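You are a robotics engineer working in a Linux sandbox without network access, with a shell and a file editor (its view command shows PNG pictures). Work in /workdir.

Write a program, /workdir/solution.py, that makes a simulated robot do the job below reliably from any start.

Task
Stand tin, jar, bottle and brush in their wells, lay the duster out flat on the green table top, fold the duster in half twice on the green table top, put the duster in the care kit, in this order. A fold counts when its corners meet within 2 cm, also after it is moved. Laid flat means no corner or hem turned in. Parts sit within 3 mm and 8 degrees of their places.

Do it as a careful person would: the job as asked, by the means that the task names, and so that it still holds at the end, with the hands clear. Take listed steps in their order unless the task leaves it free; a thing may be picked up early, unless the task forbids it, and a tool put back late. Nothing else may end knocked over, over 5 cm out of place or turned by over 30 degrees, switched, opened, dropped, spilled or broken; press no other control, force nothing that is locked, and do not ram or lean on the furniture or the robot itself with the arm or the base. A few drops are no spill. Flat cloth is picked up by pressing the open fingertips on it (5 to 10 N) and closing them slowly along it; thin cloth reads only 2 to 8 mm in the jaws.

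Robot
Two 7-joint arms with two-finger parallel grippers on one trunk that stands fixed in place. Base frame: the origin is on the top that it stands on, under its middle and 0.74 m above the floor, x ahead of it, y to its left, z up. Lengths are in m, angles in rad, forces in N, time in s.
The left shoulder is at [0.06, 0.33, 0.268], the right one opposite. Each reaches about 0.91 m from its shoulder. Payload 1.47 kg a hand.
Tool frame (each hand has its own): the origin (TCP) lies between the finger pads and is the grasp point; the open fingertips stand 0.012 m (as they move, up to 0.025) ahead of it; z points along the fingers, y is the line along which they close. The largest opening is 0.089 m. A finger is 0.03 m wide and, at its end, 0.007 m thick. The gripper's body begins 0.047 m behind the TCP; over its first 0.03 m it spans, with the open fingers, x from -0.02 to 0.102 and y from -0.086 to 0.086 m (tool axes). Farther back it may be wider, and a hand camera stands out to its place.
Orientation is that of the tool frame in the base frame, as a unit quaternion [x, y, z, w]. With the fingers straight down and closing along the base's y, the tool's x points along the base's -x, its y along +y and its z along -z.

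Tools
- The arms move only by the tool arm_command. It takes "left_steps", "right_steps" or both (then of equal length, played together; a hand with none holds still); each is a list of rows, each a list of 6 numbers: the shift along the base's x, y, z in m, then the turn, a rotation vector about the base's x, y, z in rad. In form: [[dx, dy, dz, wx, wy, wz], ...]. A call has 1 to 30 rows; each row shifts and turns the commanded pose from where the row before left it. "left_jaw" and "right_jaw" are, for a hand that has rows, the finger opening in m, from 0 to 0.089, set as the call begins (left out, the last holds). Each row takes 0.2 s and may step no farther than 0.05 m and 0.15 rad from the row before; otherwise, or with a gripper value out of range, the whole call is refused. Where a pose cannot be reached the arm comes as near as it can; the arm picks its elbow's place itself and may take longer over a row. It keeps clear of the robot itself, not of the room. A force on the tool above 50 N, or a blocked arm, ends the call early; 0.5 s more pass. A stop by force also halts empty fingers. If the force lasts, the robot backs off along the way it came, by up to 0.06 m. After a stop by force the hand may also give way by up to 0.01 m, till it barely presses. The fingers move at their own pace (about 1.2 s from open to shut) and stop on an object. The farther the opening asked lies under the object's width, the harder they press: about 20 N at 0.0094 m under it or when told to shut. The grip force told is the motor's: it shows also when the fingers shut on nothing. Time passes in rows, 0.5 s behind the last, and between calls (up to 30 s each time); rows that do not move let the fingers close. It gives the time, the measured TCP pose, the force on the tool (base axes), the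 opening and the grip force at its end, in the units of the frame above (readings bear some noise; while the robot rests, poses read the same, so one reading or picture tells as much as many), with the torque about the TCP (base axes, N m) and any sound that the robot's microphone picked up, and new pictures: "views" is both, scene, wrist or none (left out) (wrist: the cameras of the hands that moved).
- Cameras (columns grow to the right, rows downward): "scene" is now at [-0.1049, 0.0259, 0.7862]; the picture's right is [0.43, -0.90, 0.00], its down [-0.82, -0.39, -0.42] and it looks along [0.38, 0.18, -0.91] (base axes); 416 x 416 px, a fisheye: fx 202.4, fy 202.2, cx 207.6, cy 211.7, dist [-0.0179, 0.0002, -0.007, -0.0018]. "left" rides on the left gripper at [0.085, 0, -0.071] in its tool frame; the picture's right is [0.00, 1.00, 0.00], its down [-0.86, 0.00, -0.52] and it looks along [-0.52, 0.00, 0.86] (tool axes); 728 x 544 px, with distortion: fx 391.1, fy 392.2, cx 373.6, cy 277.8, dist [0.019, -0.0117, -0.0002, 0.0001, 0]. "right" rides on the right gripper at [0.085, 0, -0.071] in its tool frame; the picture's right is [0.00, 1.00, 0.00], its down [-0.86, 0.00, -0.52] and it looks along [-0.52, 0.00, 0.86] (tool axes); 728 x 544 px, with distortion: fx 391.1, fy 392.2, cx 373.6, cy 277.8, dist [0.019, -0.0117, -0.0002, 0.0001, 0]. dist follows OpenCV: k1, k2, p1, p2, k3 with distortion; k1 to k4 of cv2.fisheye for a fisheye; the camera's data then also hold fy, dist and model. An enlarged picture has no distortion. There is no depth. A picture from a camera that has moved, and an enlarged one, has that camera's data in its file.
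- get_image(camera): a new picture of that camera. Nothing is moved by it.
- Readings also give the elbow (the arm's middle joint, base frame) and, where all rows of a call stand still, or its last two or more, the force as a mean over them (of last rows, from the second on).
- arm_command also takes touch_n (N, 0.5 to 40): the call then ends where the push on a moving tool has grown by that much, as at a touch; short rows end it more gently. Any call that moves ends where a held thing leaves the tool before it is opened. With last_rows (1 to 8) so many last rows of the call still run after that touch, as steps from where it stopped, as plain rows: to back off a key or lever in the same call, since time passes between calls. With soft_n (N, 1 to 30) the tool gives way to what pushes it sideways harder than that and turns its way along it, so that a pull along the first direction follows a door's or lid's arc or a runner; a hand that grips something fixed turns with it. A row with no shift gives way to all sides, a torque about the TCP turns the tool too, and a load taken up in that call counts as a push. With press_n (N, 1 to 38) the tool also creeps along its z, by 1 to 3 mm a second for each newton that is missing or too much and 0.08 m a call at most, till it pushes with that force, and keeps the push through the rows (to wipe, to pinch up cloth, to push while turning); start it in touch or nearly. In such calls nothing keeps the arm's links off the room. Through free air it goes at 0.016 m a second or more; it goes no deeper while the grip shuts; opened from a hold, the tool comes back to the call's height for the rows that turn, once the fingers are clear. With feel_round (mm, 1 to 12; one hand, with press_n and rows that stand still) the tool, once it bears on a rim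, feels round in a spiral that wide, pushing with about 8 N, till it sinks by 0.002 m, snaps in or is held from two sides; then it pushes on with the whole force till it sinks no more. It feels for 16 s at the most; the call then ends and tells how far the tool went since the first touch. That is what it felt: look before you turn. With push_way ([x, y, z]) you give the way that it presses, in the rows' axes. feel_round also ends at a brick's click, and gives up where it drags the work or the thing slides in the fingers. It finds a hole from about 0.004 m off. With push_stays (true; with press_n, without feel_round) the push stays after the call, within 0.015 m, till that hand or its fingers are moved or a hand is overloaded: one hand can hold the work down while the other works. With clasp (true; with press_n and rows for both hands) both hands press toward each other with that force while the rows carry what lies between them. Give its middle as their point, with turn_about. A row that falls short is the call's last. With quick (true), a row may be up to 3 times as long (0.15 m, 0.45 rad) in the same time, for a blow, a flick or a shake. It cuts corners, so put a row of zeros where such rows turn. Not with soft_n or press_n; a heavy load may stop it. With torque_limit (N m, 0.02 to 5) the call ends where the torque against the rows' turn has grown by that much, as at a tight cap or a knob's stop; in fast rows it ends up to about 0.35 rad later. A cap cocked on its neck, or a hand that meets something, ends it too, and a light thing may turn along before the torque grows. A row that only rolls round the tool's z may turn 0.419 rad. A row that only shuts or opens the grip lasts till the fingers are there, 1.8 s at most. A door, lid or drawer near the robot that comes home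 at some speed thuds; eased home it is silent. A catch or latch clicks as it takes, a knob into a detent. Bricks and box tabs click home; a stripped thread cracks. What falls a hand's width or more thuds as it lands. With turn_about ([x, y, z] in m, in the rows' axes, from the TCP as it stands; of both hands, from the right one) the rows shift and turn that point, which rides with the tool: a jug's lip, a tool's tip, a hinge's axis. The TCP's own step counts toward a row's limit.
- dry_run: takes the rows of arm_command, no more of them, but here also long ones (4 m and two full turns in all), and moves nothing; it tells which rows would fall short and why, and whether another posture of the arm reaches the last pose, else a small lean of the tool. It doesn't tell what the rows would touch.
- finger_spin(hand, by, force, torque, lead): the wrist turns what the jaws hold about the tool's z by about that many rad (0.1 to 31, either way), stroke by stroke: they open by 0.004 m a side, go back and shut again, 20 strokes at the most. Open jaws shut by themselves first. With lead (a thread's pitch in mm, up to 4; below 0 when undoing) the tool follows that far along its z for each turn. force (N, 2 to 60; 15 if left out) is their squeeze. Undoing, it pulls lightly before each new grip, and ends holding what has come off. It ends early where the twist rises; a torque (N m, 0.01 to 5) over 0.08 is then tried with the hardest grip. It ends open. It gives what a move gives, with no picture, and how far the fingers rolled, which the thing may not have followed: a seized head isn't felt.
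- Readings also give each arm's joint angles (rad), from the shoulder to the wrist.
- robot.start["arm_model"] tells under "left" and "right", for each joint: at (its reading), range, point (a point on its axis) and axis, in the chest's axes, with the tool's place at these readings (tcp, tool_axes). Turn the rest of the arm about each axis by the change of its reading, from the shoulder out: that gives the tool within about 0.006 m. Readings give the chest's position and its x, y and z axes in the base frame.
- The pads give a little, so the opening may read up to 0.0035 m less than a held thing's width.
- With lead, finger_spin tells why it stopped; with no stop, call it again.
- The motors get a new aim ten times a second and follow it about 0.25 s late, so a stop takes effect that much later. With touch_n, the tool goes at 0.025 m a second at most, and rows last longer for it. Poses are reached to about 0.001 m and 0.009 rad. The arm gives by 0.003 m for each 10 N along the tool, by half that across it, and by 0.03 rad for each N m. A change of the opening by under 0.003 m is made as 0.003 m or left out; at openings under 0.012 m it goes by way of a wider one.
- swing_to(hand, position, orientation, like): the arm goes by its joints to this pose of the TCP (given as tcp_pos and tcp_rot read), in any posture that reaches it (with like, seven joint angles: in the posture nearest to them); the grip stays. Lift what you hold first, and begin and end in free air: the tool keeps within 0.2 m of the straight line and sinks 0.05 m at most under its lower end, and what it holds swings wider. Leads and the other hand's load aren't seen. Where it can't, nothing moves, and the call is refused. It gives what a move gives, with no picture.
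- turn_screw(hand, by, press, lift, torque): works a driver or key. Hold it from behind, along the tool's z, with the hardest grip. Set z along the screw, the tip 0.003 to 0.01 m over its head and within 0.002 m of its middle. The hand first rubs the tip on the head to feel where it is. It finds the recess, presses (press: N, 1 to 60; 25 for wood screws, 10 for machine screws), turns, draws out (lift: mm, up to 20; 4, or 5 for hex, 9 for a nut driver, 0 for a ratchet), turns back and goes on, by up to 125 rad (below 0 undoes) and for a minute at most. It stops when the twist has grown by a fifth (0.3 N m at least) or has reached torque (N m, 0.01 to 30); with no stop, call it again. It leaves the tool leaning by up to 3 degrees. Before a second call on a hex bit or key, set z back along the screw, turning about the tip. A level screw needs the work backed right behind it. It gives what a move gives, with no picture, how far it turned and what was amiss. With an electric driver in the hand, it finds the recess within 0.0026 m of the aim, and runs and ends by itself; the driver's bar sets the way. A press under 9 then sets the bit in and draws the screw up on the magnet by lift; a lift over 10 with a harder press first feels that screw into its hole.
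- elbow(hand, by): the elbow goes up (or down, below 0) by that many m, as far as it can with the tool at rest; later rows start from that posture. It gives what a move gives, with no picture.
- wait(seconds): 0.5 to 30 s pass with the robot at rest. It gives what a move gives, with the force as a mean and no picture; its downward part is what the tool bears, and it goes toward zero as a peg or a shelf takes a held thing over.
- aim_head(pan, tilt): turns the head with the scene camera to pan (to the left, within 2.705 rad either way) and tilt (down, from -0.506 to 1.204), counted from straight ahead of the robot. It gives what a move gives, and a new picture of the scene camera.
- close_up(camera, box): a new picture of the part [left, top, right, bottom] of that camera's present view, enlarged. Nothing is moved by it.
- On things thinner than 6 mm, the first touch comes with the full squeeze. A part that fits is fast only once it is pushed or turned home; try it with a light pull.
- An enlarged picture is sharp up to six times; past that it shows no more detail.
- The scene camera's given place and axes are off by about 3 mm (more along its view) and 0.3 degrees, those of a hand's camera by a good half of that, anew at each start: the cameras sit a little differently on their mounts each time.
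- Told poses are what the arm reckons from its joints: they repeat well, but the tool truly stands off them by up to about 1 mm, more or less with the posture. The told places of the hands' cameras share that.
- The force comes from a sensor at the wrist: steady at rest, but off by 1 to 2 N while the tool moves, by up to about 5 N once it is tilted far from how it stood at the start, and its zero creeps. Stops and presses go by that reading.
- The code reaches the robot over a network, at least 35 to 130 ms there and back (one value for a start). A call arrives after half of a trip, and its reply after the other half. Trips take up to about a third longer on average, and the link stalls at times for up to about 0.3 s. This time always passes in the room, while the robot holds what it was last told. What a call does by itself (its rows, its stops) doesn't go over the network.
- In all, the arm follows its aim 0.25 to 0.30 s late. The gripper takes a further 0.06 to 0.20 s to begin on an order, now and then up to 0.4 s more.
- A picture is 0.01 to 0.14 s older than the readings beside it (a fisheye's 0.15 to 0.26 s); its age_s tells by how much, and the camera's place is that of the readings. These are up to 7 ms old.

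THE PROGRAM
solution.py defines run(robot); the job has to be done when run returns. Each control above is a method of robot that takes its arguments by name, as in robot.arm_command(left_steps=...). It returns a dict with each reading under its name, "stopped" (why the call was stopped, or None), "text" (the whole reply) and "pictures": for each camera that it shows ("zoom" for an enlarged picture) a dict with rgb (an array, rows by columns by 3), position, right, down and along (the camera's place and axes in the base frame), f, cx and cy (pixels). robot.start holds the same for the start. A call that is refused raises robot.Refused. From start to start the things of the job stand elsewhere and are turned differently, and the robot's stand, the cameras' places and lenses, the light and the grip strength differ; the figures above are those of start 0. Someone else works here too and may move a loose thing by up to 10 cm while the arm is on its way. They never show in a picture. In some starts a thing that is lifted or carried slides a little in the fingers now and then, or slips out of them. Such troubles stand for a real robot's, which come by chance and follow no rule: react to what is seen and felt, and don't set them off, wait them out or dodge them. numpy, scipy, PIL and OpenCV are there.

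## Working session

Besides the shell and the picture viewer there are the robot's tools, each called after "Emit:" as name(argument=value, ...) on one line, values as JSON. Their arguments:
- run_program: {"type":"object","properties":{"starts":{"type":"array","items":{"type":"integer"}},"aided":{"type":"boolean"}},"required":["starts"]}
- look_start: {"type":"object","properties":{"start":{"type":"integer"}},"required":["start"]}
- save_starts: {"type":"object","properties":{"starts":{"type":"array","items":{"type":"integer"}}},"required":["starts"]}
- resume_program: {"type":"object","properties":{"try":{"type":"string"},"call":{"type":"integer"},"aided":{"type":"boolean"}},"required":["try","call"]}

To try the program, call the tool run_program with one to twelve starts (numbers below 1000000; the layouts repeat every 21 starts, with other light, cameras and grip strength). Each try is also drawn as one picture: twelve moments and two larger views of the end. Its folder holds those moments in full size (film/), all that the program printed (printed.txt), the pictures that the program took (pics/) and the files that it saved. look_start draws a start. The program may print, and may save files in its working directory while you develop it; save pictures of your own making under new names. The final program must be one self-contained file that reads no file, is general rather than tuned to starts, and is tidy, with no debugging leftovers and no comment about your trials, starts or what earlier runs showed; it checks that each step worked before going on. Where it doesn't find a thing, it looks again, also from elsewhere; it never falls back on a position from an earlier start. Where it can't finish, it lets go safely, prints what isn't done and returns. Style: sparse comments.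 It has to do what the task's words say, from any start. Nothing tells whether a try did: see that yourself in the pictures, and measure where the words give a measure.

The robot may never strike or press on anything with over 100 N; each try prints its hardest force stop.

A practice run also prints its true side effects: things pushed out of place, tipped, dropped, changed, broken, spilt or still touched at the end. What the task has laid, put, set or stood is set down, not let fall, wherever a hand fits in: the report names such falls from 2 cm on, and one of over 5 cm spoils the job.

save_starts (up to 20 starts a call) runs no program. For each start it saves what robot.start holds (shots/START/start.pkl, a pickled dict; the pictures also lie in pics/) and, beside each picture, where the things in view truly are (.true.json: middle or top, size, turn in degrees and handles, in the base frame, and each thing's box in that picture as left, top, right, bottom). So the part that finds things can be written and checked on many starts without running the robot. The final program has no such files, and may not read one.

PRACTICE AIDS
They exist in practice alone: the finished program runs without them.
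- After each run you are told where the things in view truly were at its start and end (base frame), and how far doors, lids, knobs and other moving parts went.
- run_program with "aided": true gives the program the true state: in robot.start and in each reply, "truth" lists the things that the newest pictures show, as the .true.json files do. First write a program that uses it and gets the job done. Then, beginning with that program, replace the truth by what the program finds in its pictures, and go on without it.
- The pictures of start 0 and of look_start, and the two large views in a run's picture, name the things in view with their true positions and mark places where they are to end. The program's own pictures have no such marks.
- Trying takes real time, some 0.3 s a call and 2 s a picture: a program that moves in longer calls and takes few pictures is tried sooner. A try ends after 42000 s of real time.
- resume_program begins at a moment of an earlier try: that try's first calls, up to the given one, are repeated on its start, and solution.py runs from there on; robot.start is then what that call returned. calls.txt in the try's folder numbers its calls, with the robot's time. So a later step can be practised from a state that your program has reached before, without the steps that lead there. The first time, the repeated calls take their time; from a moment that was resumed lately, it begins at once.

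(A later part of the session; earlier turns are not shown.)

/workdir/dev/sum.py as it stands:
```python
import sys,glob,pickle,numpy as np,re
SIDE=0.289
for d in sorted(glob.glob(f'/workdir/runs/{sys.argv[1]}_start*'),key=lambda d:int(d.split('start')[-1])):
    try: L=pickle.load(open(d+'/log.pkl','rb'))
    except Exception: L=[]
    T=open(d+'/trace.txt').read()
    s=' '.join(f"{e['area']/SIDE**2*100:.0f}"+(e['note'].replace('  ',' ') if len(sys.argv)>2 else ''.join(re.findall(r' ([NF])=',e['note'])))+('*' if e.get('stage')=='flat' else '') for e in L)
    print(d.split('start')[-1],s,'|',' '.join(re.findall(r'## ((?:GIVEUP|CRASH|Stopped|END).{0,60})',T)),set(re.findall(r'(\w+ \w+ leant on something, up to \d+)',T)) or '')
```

```bash
cd /workdir && cat src/60_items.py
```

```text
# ---------------------------------------------------------------- standing the items in their wells

ROOMY = np.array([0.32, -0.04])


def grasp_pose(item, pose, yaw, pitch):
    R = down(yaw, pitch)
    tip = pose[0] + max(item.tip - 0.004 * abs(pitch), 0.016) * UP
    return tip - tip_length(item.width) * R[:, 2], R


def hover_over(item, grasp):
    return grasp[0] + max(0.075, item.height + 0.005) * UP, grasp[1]


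def hidden(rig, item, grasp):
    """Whether another thing stands between the hand's camera and the item."""
    sight_line = beads((grasp[0] + grasp[1] @ LENS, rig.poses[item.name][0] + item.height * UP, 0.012, 8))
    return any(gap(sight_line, spheres) < 0 for name, spheres in rig.things.items() if name != item.name)


def grasps(rig, item, hand, pitch):
    """Ways (yaw, opening) to take the item at this pitch, the roomiest first."""
    pose, found = rig.poses[item.name], []
    bearing = rig.arms[hand].bearing(pose[0])
    yaws = bearing + np.arange(-7, 8) * 0.3 if item.round else angle_of(pose[1][:, 0]) + np.array([0, np.pi])
    for yaw, spare in itertools.product(yaws, (0.022, 0.012)):
        grasp = grasp_pose(item, pose, yaw, pitch)
        for q in rig.postures(hand, *grasp, item.width + spare, ignore=item.name):
            if rig.trace(hand, q, line(grasp, hover_over(item, grasp)), item.width + spare, ignore=item.name):
                room = min(rig.room(hand, q, item.width + spare + 0.01, ignore=item.name), 0.004)
                cost = 0.001 * abs(wrap(yaw - bearing)) + 0.008 * hidden(rig, item, grasp) + rig.chance.uniform(0, 0.001)
                found.append((room + 0.5 * spare - cost, yaw, item.width + spare))
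                break
    return [way[1:] for way in sorted(found, reverse=True)]


def follow_item(rig, item, hand, pose):
    p, R, share, _ = fit_edges(rig.look(hand), item.edges, *pose, [0.004, 0.004, 0.004, 0.005, 0.005, 0.05])
    return (p, R) if share > 0.45 else None


def take(rig, item, hand, yaw, pitch, jaw):
    """Close the fingers on the item; gives its pose in the tool's frame."""
    def reachable(q):
        return rig.trace(hand, q, line(hover, grasp), jaw, ignore=item.name) is not None

    grasp = grasp_pose(item, rig.poses[item.name], yaw, pitch)
    hover = hover_over(item, grasp)
    if not rig.travel(hand, *hover, jaw, reachable):
        return None
    before, view = rig.poses[item.name], rig.look(hand)
    pose = rig.find(view, item, plan_grid(before[0][:2], 0.15, 0.002))
    if pose is None:
        raise Retry(f"the {item.name} is not where it was")
    turn = 0.0 if item.round else wrap(2 * (angle_of(pose[1][:, 0]) - yaw)) / 2
    if norm(pose[0] - before[0]) > 0.015 or abs(turn) > 0.2:
        raise Retry(f"the {item.name} has moved")
    rig.note(item, pose)
    grasp = grasp_pose(item, pose, yaw + turn, pitch)
    over = grasp[0] + (item.height - item.tip + 0.02) * UP
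    rig.move(hand, over, grasp[1])
    stopped = rig.move(hand, *grasp, step=0.005, touch_n=5)["stopped"]
    if not stopped and not rig.arrived(hand, *grasp, 0.003):
        rig.move(hand, *hover, step=0.02)
        return None
    seen = follow_item(rig, item, hand, pose) or hidden(rig, item, grasp) and pose
    if stopped or not seen or abs((seen[0] - rig.pose(hand)[0]) @ grasp[1][:, 1]) > 0.007:
        rig.move(hand, *hover, step=0.02)
        raise Retry(f"the {item.name} is not between the fingers")
    rig.set_jaws({hand: item.width - 0.01})
    if not holds(rig, item, hand):
        let_go(rig, item, hand, 0.02)
        raise Retry(f"the {item.name} is not gripped squarely")
    seen = follow_item(rig, item, hand, seen) or seen
    rig.forget(item)
    return compose(inverse(rig.pose(hand)), seen)


def holds(rig, item, hand):
    return -0.004 < rig.opening(hand) - item.width < 0.002 and rig.state[hand + "_finger_force"] > 5


def let_go(rig, item, hand, spare):
    rig.set_jaws({hand: min(0.089, max(item.width, rig.opening(hand)) + spare)})
    rig.shift(hand, (item.height - item.tip + 0.004) * UP, step=0.008)
    rig.shift(hand, max(0.135 - rig.pose(hand)[0][2], 0.03) * UP)


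def obstacles(rig, item):
    cloth = np.c_[at(rig.cloth, 0.03), np.full(len(rig.cloth), 0.02)]
    return np.vstack([s for name, s in rig.things.items() if name != item.name] + [TRUNK, cloth])


def carry_path(rig, item, hand, grip, goal):
    """A low way for the held item to a tool pose where it stands; the way ends above that pose."""
    start, q, others = rig.pose(hand), rig.joints(hand), obstacles(rig, item)
    foot, goal_foot = compose(start, grip)[0], compose(goal, grip)[0]
    ahead = at(goal[0] - start[0], 0.0)
    aside, opening = np.cross(UP, unit(ahead)), item.width + 0.004
    bends = [(0.5, 0.0)] + [(t, s * d) for d in (0.05, 0.1, 0.15) for t in (0.5, 0.85, 0.15, 1.15) for s in (-1, 1)]
    for height, long_way, (t, shift) in itertools.product((0.006, 0.038, 0.048, 0.064, 0.108), (False, True), bends):
        rise, end = start[0] + max(height - foot[2], 0) * UP, goal[0] + (height - goal_foot[2]) * UP
        level = line((rise, start[1]), (end, goal[1]), step=0.02, turn=0.1, long_way=long_way)
        level = line((rise, start[1]), (end, goal[1]), step=(norm(ahead) + 1e-3) / (len(level) + 14 * abs(shift) / 0.15),
                     turn=0.1, long_way=long_way)
        s = np.arange(1, len(level) + 1) / len(level)
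        bend = (shift * aside + (t - 0.5) * ahead * (shift != 0)) * (4 * s * (1 - s))[:, None]
        level = [(p + b, R) for (p, R), b in zip(level, bend)]
        loads = [item.spheres(*compose(pose, grip)) for pose in level]
        if all(gap(load, others) > 0.005 and rig.ground(load + [0, 0, 0, 0.01]).max() < height - 0.003 for load in loads):
            path = line(start, (rise, start[1]), step=0.012) + level
            postures = rig.trace(hand, q, path, opening, ignore=item.name)
            if postures and rig.trace(hand, postures[-1], line(level[-1], goal, step=0.02), opening, ignore=item.name):
                return path
    return None


def well_poses(rig, item, grip, hand):
    """Tool poses that stand the held item in its well, the roomiest first."""
    found, well = [], placed(item.well, rig.kit)
    tool = inverse(grip)
    for quarter in range(0, 4, 1 if item.round else 2):
        yaw = rig.kit[2] + quarter * np.pi / 2
        if item.round:
            yaw -= angle_of(perp(tool[1][:2, 1]))
        goal = compose(upright(well, yaw, WELL_FLOOR), tool)
        for q in rig.postures(hand, *goal, item.width + 0.004, ignore=item.name):
            fingers = hand_spheres(*goal, item.width + 0.004)
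            room = min([gap(fingers, s) for name, s in rig.things.items() if name != item.name] + [0.012])
            across = abs(goal[1][:2, 1] @ heading(rig.kit[2]))
            turn = abs(wrap(angle_of(goal[1][:, 0]) - rig.arms[hand].bearing(well)))
            found.append((room + 0.01 * across * (item.name == "tin") - 0.001 * turn, goal))
            break
    return [goal for _, goal in sorted(found, key=lambda entry: -entry[0])]


def free_poses(rig, item, grip, hand, near):
    """Tool poses that stand the held item on a free spot where the right hand can take it from above."""
    spots = rig.table_grid(0.02).reshape(-1, 2)
    x0, x1, y0, y1 = rig.table
    room = np.minimum(cdist(spots, obstacles(rig, item)[:, :2]).min(1), (np.abs(local(spots, rig.kit)) - KIT_HALF).max(1) + 0.01)
    reach = np.linalg.norm(spots - rig.arms["right"].shoulder[:2], axis=1)
    usable = (room > 0.045) & (reach > 0.25) & (reach < 0.5) & (spots[:, 0] > 0.13) & (spots[:, 0] < x1 - 0.05) \
        & (spots[:, 1] > y0 + 0.05)
    cost = np.linalg.norm(spots - near[:2], axis=1) - 6 * np.minimum(room, 0.08)
    arm, tool = rig.arms[hand], inverse(grip)
    for spot in spots[usable][np.argsort(cost[usable])][:72:6]:
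        for offset in (0.0, 0.6, -0.6, 1.2, -1.2, 1.8, -1.8):
            goal = compose(upright(spot, arm.bearing(spot) + offset - angle_of(-perp(-tool[1][:2, 1]))), tool)
            if next(rig.postures(hand, *goal, item.width + 0.016, ignore=item.name), None) is not None:
                yield goal


def carry(rig, item, hand, grip, goals):
    for goal in goals:
        path = carry_path(rig, item, hand, grip, goal)
        if path:
            rig.glide({hand: path})
            if not holds(rig, item, hand):
                rig.move(hand, at(rig.pose(hand)[0], 0.15), step=0.02)
                raise Retry(f"the {item.name} slipped from the fingers")
            return rig.arrived(hand, *path[-1])
    return False


def set_down(rig, item, hand, grip):
    rig.shift(hand, -(compose(rig.pose(hand), grip)[0][2] + 0.008) * UP, step=0.003, touch_n=3)
    let_go(rig, item, hand, 0.014)


def sight(rig, item, hand, grip):
    """From one picture, the kit's pose and the held item's pose in the tool's frame, where it may have slid."""
    view, tool = rig.look(hand), rig.pose(hand)
    fit = fit_edges(view, item.edges, *compose(tool, grip), [0.001, 0.0004, 0.001, 0.004, 0.02, 0.002], (5, 3, 2), tool[1])
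    if fit[2] < 0.8:
        for tilt, drop, aside in itertools.product((0.0, 0.15, -0.15), (0.0, 0.007), (0.0, 0.007, -0.007)):
            guess = compose(tool, compose((np.array([aside, 0, drop]), turned([0, tilt, 0])), grip))
            wide = fit_edges(view, item.edges, *guess, [0.005, 0.0005, 0.005, 0.004, 0.1, 0.002], (16, 8, 4, 2), tool[1])
            if wide[2] > fit[2] + 0.1 and wide[3] > fit[3]:
                fit = wide
    if fit[2] > 0.5:
        grip = compose(inverse(tool), fit[:2])
    print('   share', round(fit[2], 2), fit[3], (grip[0] * 1000).round(1), 'err ')
    rig.things[item.name] = item.spheres(*compose(tool, grip))
    kit = rig.fit_kit(view)
    rig.forget(item)
    return kit, grip


def insert(rig, item, hand, grip):
    """Line the held item up with its well by sight and lower it in. False if the kit is not under the hand."""
    for nudge in [np.zeros(2)] * 2 + [0.0008 * heading(a) for a in (1.6, 4.7, 0, 3.1)]:
        for height in (0.033, 0.029, 0.027, 0.027, 0.027):
            kit, grip = sight(rig, item, hand, grip)
            if not holds(rig, item, hand):
                raise Retry(f"the {item.name} slipped from the fingers")
            if kit is None:
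                return False
            foot, R = compose(inverse(kit), compose(rig.pose(hand), grip))
            print(item.name, 'err', ((foot - at(item.well, 0)) * 1000).round(2), 'lean', round(lean(R), 4), round(angle_of(R[:, 0]), 3))
            if norm(foot[:2] - item.well) > 0.012:
                return False
            yaw = angle_of(R[:, 0]) if item.round else np.pi * round(angle_of(R[:, 0]) / np.pi)
            aim = compose(compose(kit, upright(item.well + nudge, yaw, height)), inverse(grip))
            if height < 0.028 and foot[2] < 0.03 and norm(foot[:2] - item.well - nudge) < 0.0005 and lean(R) < 0.015:
                break
            rig.move(hand, *aim, step=0.004)
        top = rig.pose(hand)[0][2]
        rig.move(hand, aim[0] - (height - WELL_FLOOR + 0.004) * UP, aim[1], step=0.002, touch_n=4)
        depth = compose(inverse(kit), compose(rig.pose(hand), grip))[0][2]
        print('depth', round(depth, 4), rig.force(hand))
        if depth < WELL_FLOOR + 0.0025:
            return True
        rig.move(hand, at(rig.pose(hand)[0], top + 0.007), step=0.004)
    return False


def seated(rig, item, view):
    """Whether this view shows the item down in its well, rather than on top of the insert."""
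    def edges(eye):
        return [edge for edge in item.edges(eye) if (edge.points[:, 2] > INSERT_TOP - WELL_FLOOR).all()]

    rig.filled.add(item.name)
    rig.note(item, upright(placed(item.well, rig.kit), rig.kit[2], WELL_FLOOR))
    kit = rig.fit_kit(view)
    play = 0.0007 if kit else 0.002
    low, high = (fit_edges(view, edges, *compose(kit or upright(rig.kit, rig.kit[2]), upright(item.well, 0.0, z)),
                           [play, play, play, 0.01, 0.01, 0.02], (6, 4, 3)) for z in (WELL_FLOOR, INSERT_TOP))
    if low[2] > max(0.5, high[2]) and lean(low[1]) < 0.08:
        return True
    rig.filled.remove(item.name)
    return False


def pick(rig, item):
    for hand, pitches in (("right", (0.0, -0.15, -0.3, -0.45, -0.6, 0.2)), ("left", (0.0, 0.25, -0.25, 0.5))):
        if hand == "left":
            rig.park("right")
        for pitch in pitches:
            for yaw, jaw in grasps(rig, item, hand, pitch)[:3]:
                taken = take(rig, item, hand, yaw, pitch, jaw)
                if taken:
                    print('took', item.name, hand, round(yaw, 2), pitch, round(jaw, 3))
                    return hand, pitch, taken
    raise Retry(f"no way to take the {item.name}")


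def turning_grasps(item, pose, quarters):
    """Ways (item, its pose, tool pose) to take a toppled item and turn it till it is so many quarter turns from upright.
    The item is given in the frame that is upright then, and with its width between the fingers."""
    roll, tip = angle_of(perp(pose[1][2, :2])), turned([quarters * np.pi / 2, 0, 0])
    R, height = turned((roll if item.round else np.pi * round(roll / np.pi)) * UP) @ tip, (item.height, item.width)[quarters % 2]
    change = item.middle - height / 2 * R[:, 2], R
    pose, found = compose(pose, change), []
    for turn, pitch in itertools.product(np.arange(0, 6.2, np.pi / (8 if item.round else 2)), np.arange(-0.6, 1.1, 0.2)):
        across, held = pose[1] @ at(heading(turn), 0.0), copy.copy(item)
        held.width, held.beads = item.length if abs(np.cos(turn)) > 0.5 else item.width, item.spheres(*inverse(change))
        yaw = angle_of(perp(across[:2]))
        R = turned(-across[2] * at(heading(yaw), 0.0)) @ down(yaw, pitch)
        last = np.arctan2(pose[1][:, 2] @ R[:, 0], -pose[1][:, 2] @ R[:, 2])
        if abs(across[2]) < 0.35 and -0.8 < last < 1.4:
            tips = pose[0] + np.clip(height / 2 + 0.007 * abs(last), 0.018, 0.038) * pose[1][:, 2] + 0.008 * R[:, 2]
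            tips[2] = max(tips[2], 0.004 + 0.015 * abs(R[2, 0]))
            cost = 3 * abs(across[2]) + sum(v * v * (1 if v > 0 else 3) for v in (pitch, last))
            found.append((cost, held, pose, (tips - tip_length(held.width) * R[:, 2], R)))
    return [way[1:] for way in sorted(found, key=lambda way: way[0])]


def turning_path(rig, item, hand, q, start, grip):
    """A way from a tool pose that lifts the held item and turns it upright over a free spot, or None."""
    others = obstacles(rig, item)
    for goal in free_poses(rig, item, grip, hand, (start[0][:2] + ROOMY) / 2):
        for rise, long_way in itertools.product((0.022, 0.046), (False, True)):
            top = start[0] + rise * UP, start[1]
            turn = line(top, (goal[0] + rise * UP, goal[1]), step=0.02, turn=0.1, long_way=long_way)
            load = np.vstack([item.spheres(*compose(pose, grip)) for pose in turn])
            if gap(load, others) > 0.004 and (load[:, 2] - load[:, 3] - rig.ground(load)).min() > 0.007:
                path = line(start, top, step=0.01) + turn
                if rig.trace(hand, q, path + line(path[-1], goal, step=0.02), item.width + 0.004, ignore=item.name):
                    return path
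    return None


def turn_up(rig, item, hand, pose, grasp, search):
    """Take a toppled item with the tool at this pose and stand it up. False if the hand cannot."""
    def suits(q):
        postures = rig.trace(hand, q, line(hover, grasp, step=0.01), jaw, ignore=item.name)
        return bool(postures and rig.trace(hand, postures[-1], path, item.width + 0.004, ignore=item.name))

    jaw, hover, grip = min(item.width + 0.018, 0.089), (grasp[0] + 0.075 * UP, grasp[1]), compose(inverse(grasp), pose)
    posture = next(rig.postures(hand, *grasp, jaw, ignore=item.name), None)
    path = posture is not None and turning_path(rig, item, hand, posture, grasp, grip)
    if not path or not rig.travel(hand, *hover, jaw, suits):
        return False
    shift = search.confirm(rig.look(hand))
    if shift is None:
        raise Retry(f"the {item.name} has moved")
    rig.move(hand, grasp[0] + shift + 0.05 * UP)
    if rig.move(hand, grasp[0] + shift, step=0.005, touch_n=4)["stopped"]:
        rig.shift(hand, 0.0015 * UP)
    if rig.pose(hand)[0][2] < grasp[0][2] + 0.007:
        rig.set_jaws({hand: item.width - 0.01})
    rig.forget(item)
    if holds(rig, item, hand):
        rig.glide({hand: path})
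    if not holds(rig, item, hand):
        let_go(rig, item, hand, 0.014)
        raise Retry(f"the {item.name} is not between the fingers")
    set_down(rig, item, hand, grip)
    return True


def mend(rig, item):
    """Look for the item however it lies, and stand it up if it has toppled. False if it had not."""
    search = Search(rig, item, [rig.outlook(*outlook) for outlook in OUTLOOKS])
    if search.pose is None:
        raise Retry(f"the {item.name} is not in sight")
    rig.note(item, search.pose)
    print('err search', (search.pose[0] * 1000).round(), search.pose[1][:, 2].round(2))
    if search.pose[1][2, 2] > 0.97:
        return False
    for quarters, hand in itertools.product(range(3), HANDS[::-1]):
        rig.park(other(hand))
        if any(turn_up(rig, held, hand, pose, grasp, search) for held, pose, grasp in turning_grasps(item, search.pose, quarters)):
            return True
    raise Retry(f"no way to stand the {item.name} up")


def stand_once(rig, item, wary):
    missing = rig.survey([item])
    if "kit" in missing:
        raise Retry("the kit is not in sight")
    if (missing or wary) and mend(rig, item):
        return False
    if norm(local(rig.poses[item.name][0], rig.kit) - item.well) < 0.006:
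        over = placed(item.well + [0.03, 0], rig.kit)
        if seated(rig, item, rig.outlook("right", at(over, 0.17), down(rig.arms["right"].bearing(over)))):
            return True
    if "right" not in rig.mounts:
        rig.calibrate("right", placed(INSERT / 2, rig.kit))
    hand, pitch, grip = pick(rig, item)
    try:
        for _ in range(3 if hand == "right" and abs(pitch) < 0.25 else 0):
            if not carry(rig, item, hand, grip, well_poses(rig, item, grip, hand)):
                break
            if insert(rig, item, hand, grip):
                let_go(rig, item, hand, 0.004)
                return seated(rig, item, rig.look(hand))
    finally:
        if holds(rig, item, hand):
            carry(rig, item, hand, grip, free_poses(rig, item, grip, hand, rig.pose(hand)[0]))
            set_down(rig, item, hand, grip)
    return False


def stand(rig, item):
    for attempt in range(12):
        try:
            if stand_once(rig, item, wary=attempt > 0 and attempt % 2 == 0):
                return
        except Retry as trouble:
            print(trouble)
    raise GiveUp(f"the {item.name} is not in its well")
```

```bash
cd /workdir && cat src/50_lookout.py; cat dev/stats_body.py dev/build.py dev/harness.py
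```

```text
# ---------------------------------------------------------------- finding things

PARKED = {"left": ([0.36, 0.24, 0.33], down(0.0, 0.35)), "right": ([0.33, -0.385, 0.33], down(0.0, 0.35))}
OUTLOOKS = [("right", [0.33, -0.2, 0.42], down(0.0, 0.05)), ("right", [0.37, -0.2, 0.36], down(0.0, 0.55)),
            ("right", [0.27, -0.06, 0.33], down(0.6, 0.1)), ("right", [0.3, -0.36, 0.3], down(-0.2, -0.1)),
            ("left", [0.36, 0.2, 0.38], down(0.0, 0.1)), ("right", [0.45, -0.2, 0.3], down(1.2, 0.3)),
            ("right", [0.4, -0.25, 0.3], down(-1.2, 0.3))]


class Lookout(Rig):
    def __init__(self, robot):
        super().__init__(robot)
        self.poses, self.filled, self.mounts = {}, set(), {}
        self.cloth, self.green = np.zeros((0, 2)), False
        self.chance = np.random.default_rng(0)

    def view(self, reply, camera):
        view = View(reply["pictures"][camera], self.mounts.get(camera, np.zeros(6)))
        return view.behind(np.vstack([self.body(hand) for hand in HANDS] + [TRUNK]))

    def look(self, camera):
        return self.view(self.call("get_image", camera=camera), camera)

    def extend_table(self, view):
        grid = plan_grid([0.3, 0.0], 0.8, 0.005)
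        self.green = self.green | ndimage.binary_opening(view.sample("table", at(grid, 0.0))[0] > 0.7, iterations=3)
        labels = ndimage.label(ndimage.binary_dilation(self.green, iterations=10))[0] * self.green
        points = grid[self.green & (labels == np.bincount(labels[self.green], minlength=1).argmax())]
        if len(points) > 4000:
            self.table = np.percentile(points, [0.3, 99.7], axis=0).T.ravel()

    def find_edge(self, view):
        """Note where the green ends in a view from above, along the lines that nothing lies on."""
        xs = self.table[1] + np.arange(-0.04, 0.03, 0.0005)
        points = at(np.stack(np.meshgrid(xs, np.arange(-0.15, 0.45, 0.004)), -1), 0.0)
        (green, seen), cloth = view.sample("table", points), view.sample("orange", points)[0]
        free = (seen.min(1) > 0.99) & (cloth.max(1) < 0.5) & (green[:, :20].min(1) > 0.5) & (green[:, -10:].max(1) < 0.5)
        if free.sum() > 20 and view.eye[0] < self.table[1] - 0.03:
            self.edges.append(np.median(xs[(green[free] > 0.5).sum(1)]))

    def find_table(self):
        self.extend_table(self.view(self.state, "scene"))
        for pan in (0.0, 0.7, -0.7):
            if self.table is None:
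                self.extend_table(self.view(self.call("aim_head", pan=pan, tilt=1.15), "scene"))
        if self.table is None:
            raise GiveUp("the green table top is not in sight")

    def table_grid(self, cell):
        x0, x1, y0, y1 = self.table
        return plan_grid([(x0 + x1) / 2, (y0 + y1) / 2], [(x1 - x0) / 2 + 0.02, (y1 - y0) / 2 + 0.02], cell)

    def park(self, hand):
        return self.arrived(hand, *PARKED[hand], 0.02) or self.travel(hand, *PARKED[hand])

    def outlook(self, hand, p, R):
        parked = self.park(other(hand))
        if not self.travel(hand, p, R) or not parked:
            self.park(other(hand))
            self.travel(hand, p, R)
        return self.look(hand)

    def fit_kit(self, view):
        """The kit's pose as this view has it, or None; the known pose follows."""
        view = view.behind([s for spheres in self.things.values() for s in spheres])

        def guesses():
            if self.kit is not None:
                yield self.kit
            for _, place in match(view, KIT_PATCHES, 0.19, np.arange(90) * np.pi / 45, self.table_grid(0.004)):
                yield place

        best = None, None, 0.0, 0
        for guess in guesses():
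            fit = fit_edges(view, lambda eye: kit_edges(eye, self.filled), *upright(guess, guess[2]),
                            [0.01, 0.01, 0.005, 0.005, 0.005, 0.1], (16, 16, 8, 4, 3))
            if fit[2] > best[2] and (fit[2] > 0.6 and fit[3] > 45 or fit[2] > 0.5 and fit[3] > 120):
                best = fit
            if best[2] > 0.8:
                break
        p, R = best[:2]
        if p is None:
            return None
        self.kit = np.r_[p[:2], angle_of(R[:, 0])]
        for item in (item for item in ITEMS if item.name in self.filled):
            self.note(item, upright(placed(item.well, self.kit), self.kit[2], WELL_FLOOR))
        return p, R

    def calibrate(self, hand, spot):
        """Find how the hand's camera sits on its mount, from views of the kit with the wrist turned."""
        corners, sightings = at(INSERT / 2 + 0.1 * heading(np.arange(4) * np.pi / 2).T, INSERT_TOP), []
        for turn in (0.0, 1.4, -1.4):
            if self.travel(hand, at(spot, 0.19), down(self.arms[hand].bearing(spot) + turn)):
                view = self.look(hand)
                kit = self.fit_kit(view)
                if kit:
                    sightings.append((view, (corners @ kit[1].T + kit[0] - view.eye) @ view.axes))

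        def misses(x):
            seen = [view.eye + (x[:3] + c @ turned(x[3:6]).T) @ view.axes.T for view, c in sightings]
            return np.r_[(np.array(seen) - placed(corners, x[6:])).ravel() / 0.0004, x[:6] / 0.003]

        if sightings:
            fit = least_squares(misses, np.r_[np.zeros(6), self.kit])
            print('mount', (fit.x[:6] * 1000).round(1), len(sightings), np.abs(fit.fun[:-6]).max())
            if np.abs(fit.fun[:-6]).max() < 7:
                self.mounts[hand], self.kit = fit.x[:6], fit.x[6:]

    def note(self, item, pose):
        self.poses[item.name], self.things[item.name] = pose, item.spheres(*pose)

    def forget(self, item):
        self.poses.pop(item.name, None)
        self.things.pop(item.name, None)

    def find(self, view, item, grid):
        """Where the item stands upright in this view, on the table or in the kit; None if it is not seen."""
        best, pose = 0.0, None
        known = self.poses.get(item.name)
        places = match(view, item.patches, 0.06, item.yaws, grid, count=4)
        for score, place in places + ([(0.5, np.r_[known[0][:2], angle_of(known[1][:, 0])])] if known else []):
            if score < 0.2 or place[0] < 0.0:
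                continue
            base = 0.0
            if self.kit is not None and box(KIT_HALF)(local(place[:2], self.kit)):
                base = WELL_FLOOR if box(INSERT_HALF, INSERT)(local(place[:2], self.kit)) else TRAY_FLOOR
            ray = at(place, item.height) - view.eye
            guess = upright(place[:2] + ray[:2] * base / ray[2], place[2], base)
            p, R, share, count = fit_edges(view, item.edges, *guess, [0.005, 0.005, 0.003, 0.005, 0.005, 0.1], (10, 5, 3))
            if share > 0.6 and count >= 24 and share + 0.3 * score > best:
                best, pose = share + 0.3 * score, upright(p, angle_of(R[:, 0]), base)
        return pose

    def survey(self, wanted):
        """Look over the table till the kit and the wanted items are found."""
        missing = {item.name for item in wanted} | {"kit"}
        for number, outlook in enumerate(OUTLOOKS):
            view = self.outlook(*outlook)
            self.extend_table(view)
            if "kit" in missing and self.fit_kit(view):
                missing.remove("kit")
            for item in ITEMS:
                if item.name not in self.filled and (number == 0 or item.name in missing):
                    pose = self.find(view, item, self.table_grid(0.002))
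                    if pose:
                        self.note(item, pose)
                        missing.discard(item.name)
            if number == 0:
                grid = self.table_grid(0.01)
                orange = view.sample("orange", at(grid, 0.015))[0] > 0.5
                self.cloth = grid[orange & ndimage.binary_dilation(ndimage.binary_erosion(orange, iterations=2), iterations=6)]
            if not missing:
                break
        return missing


import traceback
LIMIT=5000
_run=run
def run(robot):
    robot=Spy(robot); t0=time.time(); G=globals(); R={}
    def truth(g,label):
        try: rep(g,label)
        except Exception: print(label); note(label)
    def extra(g,o,label):
        if label=='strip': return
        try:
            cam=[c for c in g.state['pictures']][0]; v=g.look(cam); u=v.project(corners(robot).mean(0))
            g.call('close_up',camera=cam,box=[int(u[0]-60),int(u[1]-45),int(u[0]+60),int(u[1]+45)])
        except Exception as e: print('extra',e)
    f0=is_folded
    def folded(o,size,*a):
        g=R['g']; label='strip' if size[1]>0.2 else 'tray' if box(TRAY_HALF,TRAY)(local(o.centre,g.kit)) else 'packet'; ok=f0(o,size,*a)
        print('CHECK',label,'n=',robot.n,'excess',((o.size()-size)*1000).round(),'fill',round(o.area/np.prod(size),2),ok,round(time.time()-t0))
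        LOG[-1].update(stage=label,size=size); truth(g,label+'+-'[not ok]); extra(g,o,label); return ok and not (label=='tray' and time.time()-t0<LIMIT-1900)
    G['is_folded']=folded
    l0=flatten
    def flat(rig,*a,**k):
        R['g']=rig; robot.tag='cloth'; print('flatten n=',robot.n,round(time.time()-t0))
        if time.time()-t0>LIMIT-600: raise GiveUp('time')
        o=l0(rig,*a,**k); LOG[-1]['stage']='flat'; save(); print('FLAT n=',robot.n,round(time.time()-t0)); return o
    G['flatten']=flat
    a0=lay_anew
    def anew(rig,*a):
        if time.time()-t0>LIMIT: raise GiveUp('time')
        return a0(rig,*a)
    G['lay_anew']=anew
    def tell(name):
        f=G[name]
        def told(*a,**k):
            print(name,'n=',robot.n); note(name[:4]); return f(*a,**k)
        G[name]=told
    for name in ('wipe_hem','bend_back','square_up','fold','pack','fetch','check_wells','mend'): tell(name)
    s0=seated
    def sat(rig,item,view):
        ok=s0(rig,item,view); print('seated',item.name,ok); return ok
    G['seated']=sat
    try: _run(robot); print('END',round(time.time()-t0))
    except Exception: print('CRASH',traceback.format_exc()[-900:].replace('\n',' '))
"""build.py [body.py]: writes a self-contained solution.py; with a body, wrapped in the logging of dev/."""
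import sys,re; sys.path.insert(0,'/workdir/dev')
import harness
s=harness.source()
if len(sys.argv)>1:
    h=open('/workdir/dev/harness.py').read(); w=open('/workdir/dev/watch.py').read()
    spy=h[h.index('class Spy'):h.index('def rec(')]+h[h.index('def quiet'):]
    spy=re.sub(r"        if 'arm_model' not in s.start:\n.*\n","",spy)
    w=w[:w.index('def start(')].replace('harness.','')+w[w.index('def corners('):w.index('def true_pair')]+w[w.index('def mm('):]
    s+='\n\nimport os, pickle, time\nnp.set_printoptions(precision=4, suppress=True, linewidth=170)\n'+spy+w+open(sys.argv[1]).read()
open('/workdir/solution.py','w').write(s); compile(s,'solution.py','exec')
"""Loads the program from src/ and wraps the robot to log and record."""
import glob, pickle, time, sys, os
import numpy as np, cv2
np.set_printoptions(precision=4, suppress=True, linewidth=170)
def source():
    return ''.join(open(f).read() for f in sorted(glob.glob('/workdir/src/*.py')))
def load(ns):
    src=source()
    path=os.path.abspath('prog.py') if '/runs/' in os.getcwd() else '/tmp/prog.py'
    open(path,'w').write(src)
    exec(compile(src,path,'exec'),ns)
class Spy:
    def __init__(s,robot,loud=False):
        s.loud=loud; s.robot=robot; s.Refused=robot.Refused; s.start=dict(robot.start); s.n=0; s.t0=time.time(); s.tag=''; s.truth=s.start.get('truth'); s.last=s.start; s.k=0
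        if 'arm_model' not in s.start:
            s.start['arm_model']=pickle.load(open('/workdir/shots/0/start.pkl','rb'))['arm_model']
        os.makedirs('rec',exist_ok=True)
    def __getattr__(s,name):
        def f(**kw):
            try: r=getattr(s.robot,name)(**kw)
            except s.Refused as e:
                open('trace.txt','a').write(f'   REFUSED {name} {str(e)[:300]}\n'); raise
            s.n+=1; s.last={**s.last,**r}
            if r.get('truth'): s.truth=r['truth']
            extra=[l for l in r['text'].split('\n') if not l.startswith(('clock','left_','right_','chest','head','hardest','stops so','left joints','right joints'))]
            hs=[h for h in('left','right') if h+'_steps' in kw or kw.get('hand')==h]
            opts={k:(round(v,4) if isinstance(v,float) else v) for k,v in kw.items() if k not in('left_steps','right_steps','like','position','orientation','hand','box')}
            msg=f"[{s.n} t={r.get('clock')} {time.time()-s.t0:.0f}s] {name} {opts}"
            for h in hs:
                if h+'_tcp_pos' in r: msg+=f" {h[0].upper()} n={len(kw.get(h+'_steps',[]))} p={r[h+'_tcp_pos']} F={r[h+'_contact_force']} o={r[h+'_opening']}/{r[h+'_finger_force']}"
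            if extra and name not in('get_image','close_up'): msg+='\n      > '+' | '.join(extra).replace("the force on the tool changed by as much as was asked; the commanded pose now lies on the row's line, as far along as the tool got","touch")[:400]
            for c,p in r.get('pictures',{}).items():
                s.k+=1; fn=f'rec/{s.n:03d}_{c}'
                cv2.imwrite(fn+'.png',p['rgb'][...,::-1])
                pickle.dump(({k:v for k,v in p.items() if k!='rgb'},{k:v for k,v in s.last.items() if k not in('pictures','text','arm_model')},s.tag),open(fn+'.pkl','wb'))
                for t in r.get('truth',[]):
                    if t['name']=='duster' and s.tag.startswith('cloth'): msg+=f"\n      cloth {t['own_corners']} open {t['lies_open']} top {t['top_z']} "+str({k:v for k,v in t.items() if k not in('own_corners','lies_open','top_z','name','corners','centre','box')})
            (print(msg,flush=True) if s.loud else 0); open('trace.txt','a').write(msg+'\n'+''.join(f"      q{h[0]} {r.get(h+'_joint angles')}\n" for h in hs))
            return r
        return f
    def thing(s,name):
        return next(t for t in s.truth if name in t['name'])
def rec(fn):
    p,st,tag=pickle.load(open(fn[:-4]+'.pkl','rb')); p['rgb']=np.ascontiguousarray(cv2.imread(fn[:-4]+'.png')[...,::-1]); return p,st,tag
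def quiet(ns):
    def p(*a): open('trace.txt','a').write('## '+' '.join(str(x) for x in a)+'\n')
    ns['print']=p
```

```bash
cd /workdir && ls runs/140_*/rec/*_zoom.png | wc -l; ls runs/1[23]*/rec/*_zoom.png | wc -l; python dev/sum.py 140 | cut -c1-400 | head -60; cat dev/watch.py
```

```text
12
4
168 18 30 32F 70 80F 80 71F 96 98* 97 96 95 95 50 52 51 27 27 35 34F 31 31F 30N 45F 41N 83 71N 96 100* 96 94 94 94 94 94 94 91N 98 100* 96 94 94 94 94 58 58 59F 52N 55F 93 99 99 100 94 91 | Stopped: time. Not done: the duster laid flat, folded twice and put END 5307 
169 20 24 27 36F 53 53F 40 45F 72 73F 86 75F 83 69F 86 86 95 97* 99 98 52 52 52F 26 35 38 41F 44 44F 46 50F 77 77F 72 | Stopped: time. Not done: the duster laid flat, folded twice and put END 5026 
171 17 28F 42N 76 69N 99* 99 98 98 97 51 51 27 28 26 26 21 32 37F 38F 38F 86 81F 74 76F 82 71F 75 65F 74 78F 87 92 94 98 99* 100 100 52 52 27 27 23 | END 6101 
172 26 23 23 32 33F 33N 44F 43N 87 89 85 82N 84F 80 69F 80 79F 79 74N 101 99 102* 101 99 99 99 99 99 99 102N 100 99 100 102* 101 100 100 99 100 100 100 79N 93 87 97 100* 102 98 96 96 96 96 | Stopped: time. Not done: the duster laid flat, folded twice and put END 5255 
173 19 30 31F 54N 98 84F 95 98 98 100* 101 99 51 49 51 50 51 51 49 49 52F 54 64F 64 67F 80 72F 71 66F 80 70F 78 70F 79 69F 77 68F 80 | Stopped: time. Not done: the duster laid flat, folded twice and put END 5035 
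174 16 23 29 34F 38 38F 56N 81 69F 95 97* 99 95 94 94 94 94 94 94 94 94 93 94 94 52 52 52F 95 97 95 97 99 100 85N 100 100 100 102 91F 99 96 98 100 100 77N 100 97* 97 94 51 51 27 27 26 | Stopped: time. Not done: the duster laid flat, folded twice and put END 5084 
175 28 30F 28F 39N 45N 39F 45 44F 48 49F 69N 61F 84 79N 68 71F 94 97 96N 93 97 98* 100 99 99 98 97 97 97 99N 99 99* 100 99 52 52 28 | Stopped: time. Not done: the duster laid flat, folded twice and put END 4437 
176 19 24 28 31F 31 33F 40 39F 81 74F 79 74F 90 98* 98 98 60 61 61F 56 59F 46 45F 76 71F 91 87 90 82F 86 92 91 82F 81 80F 86 | Stopped: time. Not done: the duster laid flat, folded twice and put END 5069 
177 17 38 47N 36F 69 79F 96 88 92 98 100* 99 98 52 52 27 27 25 25 23 29 29F 51 57F 62 69F 28F 60 58F 81 80N 97 90 91 100* 98 97 96 96 96 96 | Stopped: time. Not done: the duster laid flat, folded twice and put END 5188 
178 23 25 44F 61N 100 101 98* 97 52 52 27 27 27 26 26 26 32F 22 31F 39N 29F 50 40F 50N 98 91 101* 98 95 95 95 94 94 | Stopped: time. Not done: the duster laid flat, folded twice and put END 5053 
185 17 26 27F 39 39F 55 58F 50 54F 60 60 60 59F 58F 68 75F 86 82F 65 66F 65 65F 70 67F 66 68F 81 79F 67 | Stopped: time. Not done: the duster laid flat, folded twice and put END 5194 
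187  | Stopped: the brush is not in its well. Not done: the brush in its w END 480 
# wraps the cloth steps to log what they saw and chose
import pickle, os
harness.quiet(globals())
LOG=[]
def sides_of(quad): return np.linalg.norm(np.roll(quad,-1,0)-quad,axis=1)
def _truth(rig):
    try: return rig.robot.thing('duster')
    except Exception: return None
def _wrap():
    G=globals(); o0=G['overlook']
    def overlook(rig,*a,**k):
        o=o0(rig,*a,**k); t=_truth(rig); cam=[c for c in rig.state['pictures']][0]
        LOG.append(dict(kit=rig.kit,table=rig.table,mask=np.packbits(o.mask),grid=(o.grid[0,0],o.mask.shape),pic=f'rec/{rig.robot.n:03d}_{cam}.png',n=rig.robot.n,rim=o.rim,area=o.area,corners=[(c.point,c.inward,c.quality) for c in o.corners],truth=t,marks=[],note=''))
        print(f'look n={rig.robot.n} area {o.area/SIDE**2:.3f} sides',(sides_of(o.quad())*1000).round().astype(int),t and t['lies_open'],((o.shortfalls()*1000).round(),(o.widths().min(1)*1000).round(),(o.widths().max(1)*1000).round()) if o.area>0.9*SIDE**2 else ''); save(); return o
    G['overlook']=overlook
    p0=G['pinch']
    def pinch(rig,slides,force,*a,**k):
        if LOG: LOG[-1]['marks']+=[(h,tips(rig,h)[:2]) for h in slides]
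        r=p0(rig,slides,force,*a,**k); print('pinched n=',rig.robot.n,[rig.opening(h) for h in slides]); note(' '.join(f'{h[0]}{rig.opening(h)*1000:.1f}'+'w'*(rig.state[h+'_finger_force']<12) for h in slides)); return r
    G['pinch']=pinch
    d0=G['spread']
    def spread(rig,*a):
        ok=d0(rig,*a)
        if not ok: note('x')
        return ok
    G['spread']=spread
    t0=G['tighten']
    def tighten(rig,*a):
        s=t0(rig,*a); note(f's{s*1000:.0f}'); return s
    G['tighten']=tighten
_p=print
def print(*a):
    _p(*a)
    if a[0]=='lay': note(('F' if a[1]>0 else 'N')+('=' if a[1]==a[2] else 'f')+a[4])
    elif a[0]=='span': note('W'*bool(a[2])+'!'*(min(v[0] for v in a[3])<0.0004))
    elif isinstance(a[0],Retry): note('['+str(a[0])[4:16]+']')
def note(s):
    if LOG: LOG[-1]['note']+=' '+s; save()
def save(): pickle.dump(LOG,open('log.pkl','wb'))
_wrap()
def start(robot):
    robot=harness.Spy(robot); g=Lookout(robot); return robot,g
def resumed(robot):
    """A rig for a resumed try, with the items in their wells."""
    import json
    robot,g=start(robot); robot.tag='cloth'; i=int(os.getcwd().split('start')[-1])%21
    f=pickle.load(open(f'/workdir/shots/{i}/start.pkl','rb')); st=g.state; g.state=f; g.find_table(); g.state=st
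    T=json.load(open(f'/workdir/shots/{i}/pics/000_scene.true.json')); T=T if isinstance(T,list) else T.get('things',T)
    k=[t for t in T if t['name']=='care kit' and 'centre' in t][0]; g.kit=np.r_[k['centre'][:2],np.radians(k['yaw'])]
    for it in ITEMS: g.filled.add(it.name); g.note(it,upright(placed(it.well,g.kit),g.kit[2],WELL_FLOOR))
    return robot,g
def snap(g,*cams):
    keep=g.state.get('pictures')
    for c in cams: g.call('get_image',camera=c)
    g.state['pictures']=keep
def zoom(g,pt,half=45):
    v=g.look('scene'); u=v.project(np.array(pt)); g.call('close_up',camera='scene',box=[int(u[0]-half),int(u[1]-half),int(u[0]+half),int(u[1]+half)])
def corners(robot): return np.array(robot.thing('duster')['own_corners'])
def true_pair(o,robot,which):
    C=corners(robot)[:,:2]; k=np.argsort(C[:,0]); k=k[:2] if which=='near' else k[2:] if which=='far' else which
    return [min(o.corners,key=lambda c:norm(c.point-C[i])) for i in k]
def meet(robot):
    C=corners(robot); d=cdist(C,C)*1000
    pairs=min(([d[0,1],d[2,3]],[d[0,3],d[1,2]]),key=max)
    return f'pairs {np.round(pairs).astype(int).tolist()} all {d.max():.0f} top {robot.thing("duster")["top_z"]}'
def check(g,label,h=0.36):
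    o=measure(g,h); r=cv2.minAreaRect(o.rim.astype(np.float32))[1]; m=meet(g.robot)
    print(label,'n=',g.robot.n,m,'box',np.round(np.array(r)*1000)); note(m[6:].split(' top')[0].replace(' ','')); return o
def stage(g,label,hands):
    snap(g,'scene'); p=np.mean([tips(g,h) for h in hands],0)
    print(label,np.round(p*1000).astype(int).tolist(),str(np.round((corners(g.robot)-at(p,0))*1000).astype(int).tolist()).replace(' ',''),(sides_of(corners(g.robot))*1000).round(),[round(float(g.aims[h][1][2,0]),2) for h in hands])
def stepwise():
    def hang_and_lay(rig,errands,outline,way,force,reach):
        if not errands or not get_ready(rig,errands): return False
        stage(rig,'over',HANDS); take_up(rig,errands,force,tries=2); stage(rig,'pinch',HANDS); S=stops_of(errands)
        play(rig,*S[3:-5],step=0.02); stage(rig,'hang',HANDS)
        play(rig,*S[-5:-1],step=0.02)
        rig.cloth=np.mean([tips(rig,h)[:2] for h in HANDS],0)[None]-0.055*way; tip_over(rig,way,reach); return True
    globals()['hang_and_lay']=hang_and_lay
def rel(g,label,pic=False,half=40):
    p=np.mean([tips(g,h) for h in HANDS],0)
    if pic: zoom(g,p*[1,1,0.5]+[-0.02,0,0],half)
    else: snap(g,'scene')
    print(label,np.round(p*1000).astype(int).tolist(),str(np.round((corners(g.robot)-at(p,0))*1000).astype(int).tolist()).replace(' ',''))
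def both(g,d,step=0.02,**k):
    play(g,{h:(g.aims[h][0]+d,g.aims[h][1]) for h in HANDS},step=step,**k)
def wzoom(g,hand,pt,half=0.03):
    v=g.look(hand); u=v.project(np.array(pt)); h=half*v.focal[0]/norm(pt-v.eye)
    g.call('close_up',camera=hand,box=[int(max(0,u[0]-h)),int(max(0,u[1]-h)),int(min(727,u[0]+h)),int(min(543,u[1]+h))])
def cs(g,label):
    snap(g,'scene'); C=corners(g.robot); print(label,str(np.round(C*1000).astype(int).tolist()).replace(' ',''),(sides_of(C)*1000).round())
def pair_stops(g,way,path):
    """rigid pair from where it is: (centre xy, z, roll)"""
    mid=np.mean([tips(g,h) for h in HANDS],0); base=g.__dict__.setdefault('base',None) or {h:(g.aims[h][0]-mid,g.aims[h][1]) for h in HANDS}; g.base=base
    S=[]
    for xy,z,roll in path:
        T=turned(at(roll*perp(way),0.0)); S.append({h:(at(np.array(xy),z)+T@base[h][0],T@base[h][1]) for h in HANDS})
    return S
def withdraw(g,jaw=0.02):
    g.glide({h:[(g.aims[h][0]-d*g.aims[h][1][:,2]+z*UP,g.aims[h][1]) for d,z in ((0,0),(0,0),(0.01,0),(0.02,0),(0.035,0),(0.06,0.01),(0.08,0.03))] for h in HANDS},{h:jaw for h in HANDS})
def wipe_in(g,y,roll=0.55,top=0.17):
    X=g.table[1]; way=np.array([-1.,0]); g.base=None
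    S=pair_stops(g,way,[((X+0.015,y),top,roll),((X+0.01,y),0.06,roll),((X-0.05,y),0.03,roll),((X-0.17,y),0.016,roll),((X-0.19,y),0.012,roll)])
    play(g,*S[:2],step=0.02); rel(g,'beyond'); play(g,*S[2:],step=0.02); rel(g,'landed'); withdraw(g); g.cloth=np.array([[X-0.13,y]])
def mm(v): return str(np.round(np.array(v)*1000).astype(int).tolist()).replace(' ','')
def rep(g,label,way=None):
    C=corners(g.robot); D3=cdist(C,C)*1000; D2=cdist(C[:,:2],C[:,:2])*1000
    if D2.max()>150:
        pr=min(([(0,1),(2,3)],[(0,3),(1,2)]),key=lambda p:max(D2[a] for a in p)); s=' '.join(f'{a}{b}:{D2[a,b]:.0f}/{D3[a,b]:.0f}{mm(C[a]-C[b])}' for a,b in pr)
    else: s=f'{D2.max():.0f}/{D3.max():.0f} {mm(C-C.mean(0)*[1,1,0])}'
    print(label,s,'top',g.robot.thing('duster')['top_z']); note(label+' '+s.split(' [')[0][:30]); return C
def seen(g,label,h=0.33):
    o=measure(g,h); rep(g,label+mm(o.size())); return o
```

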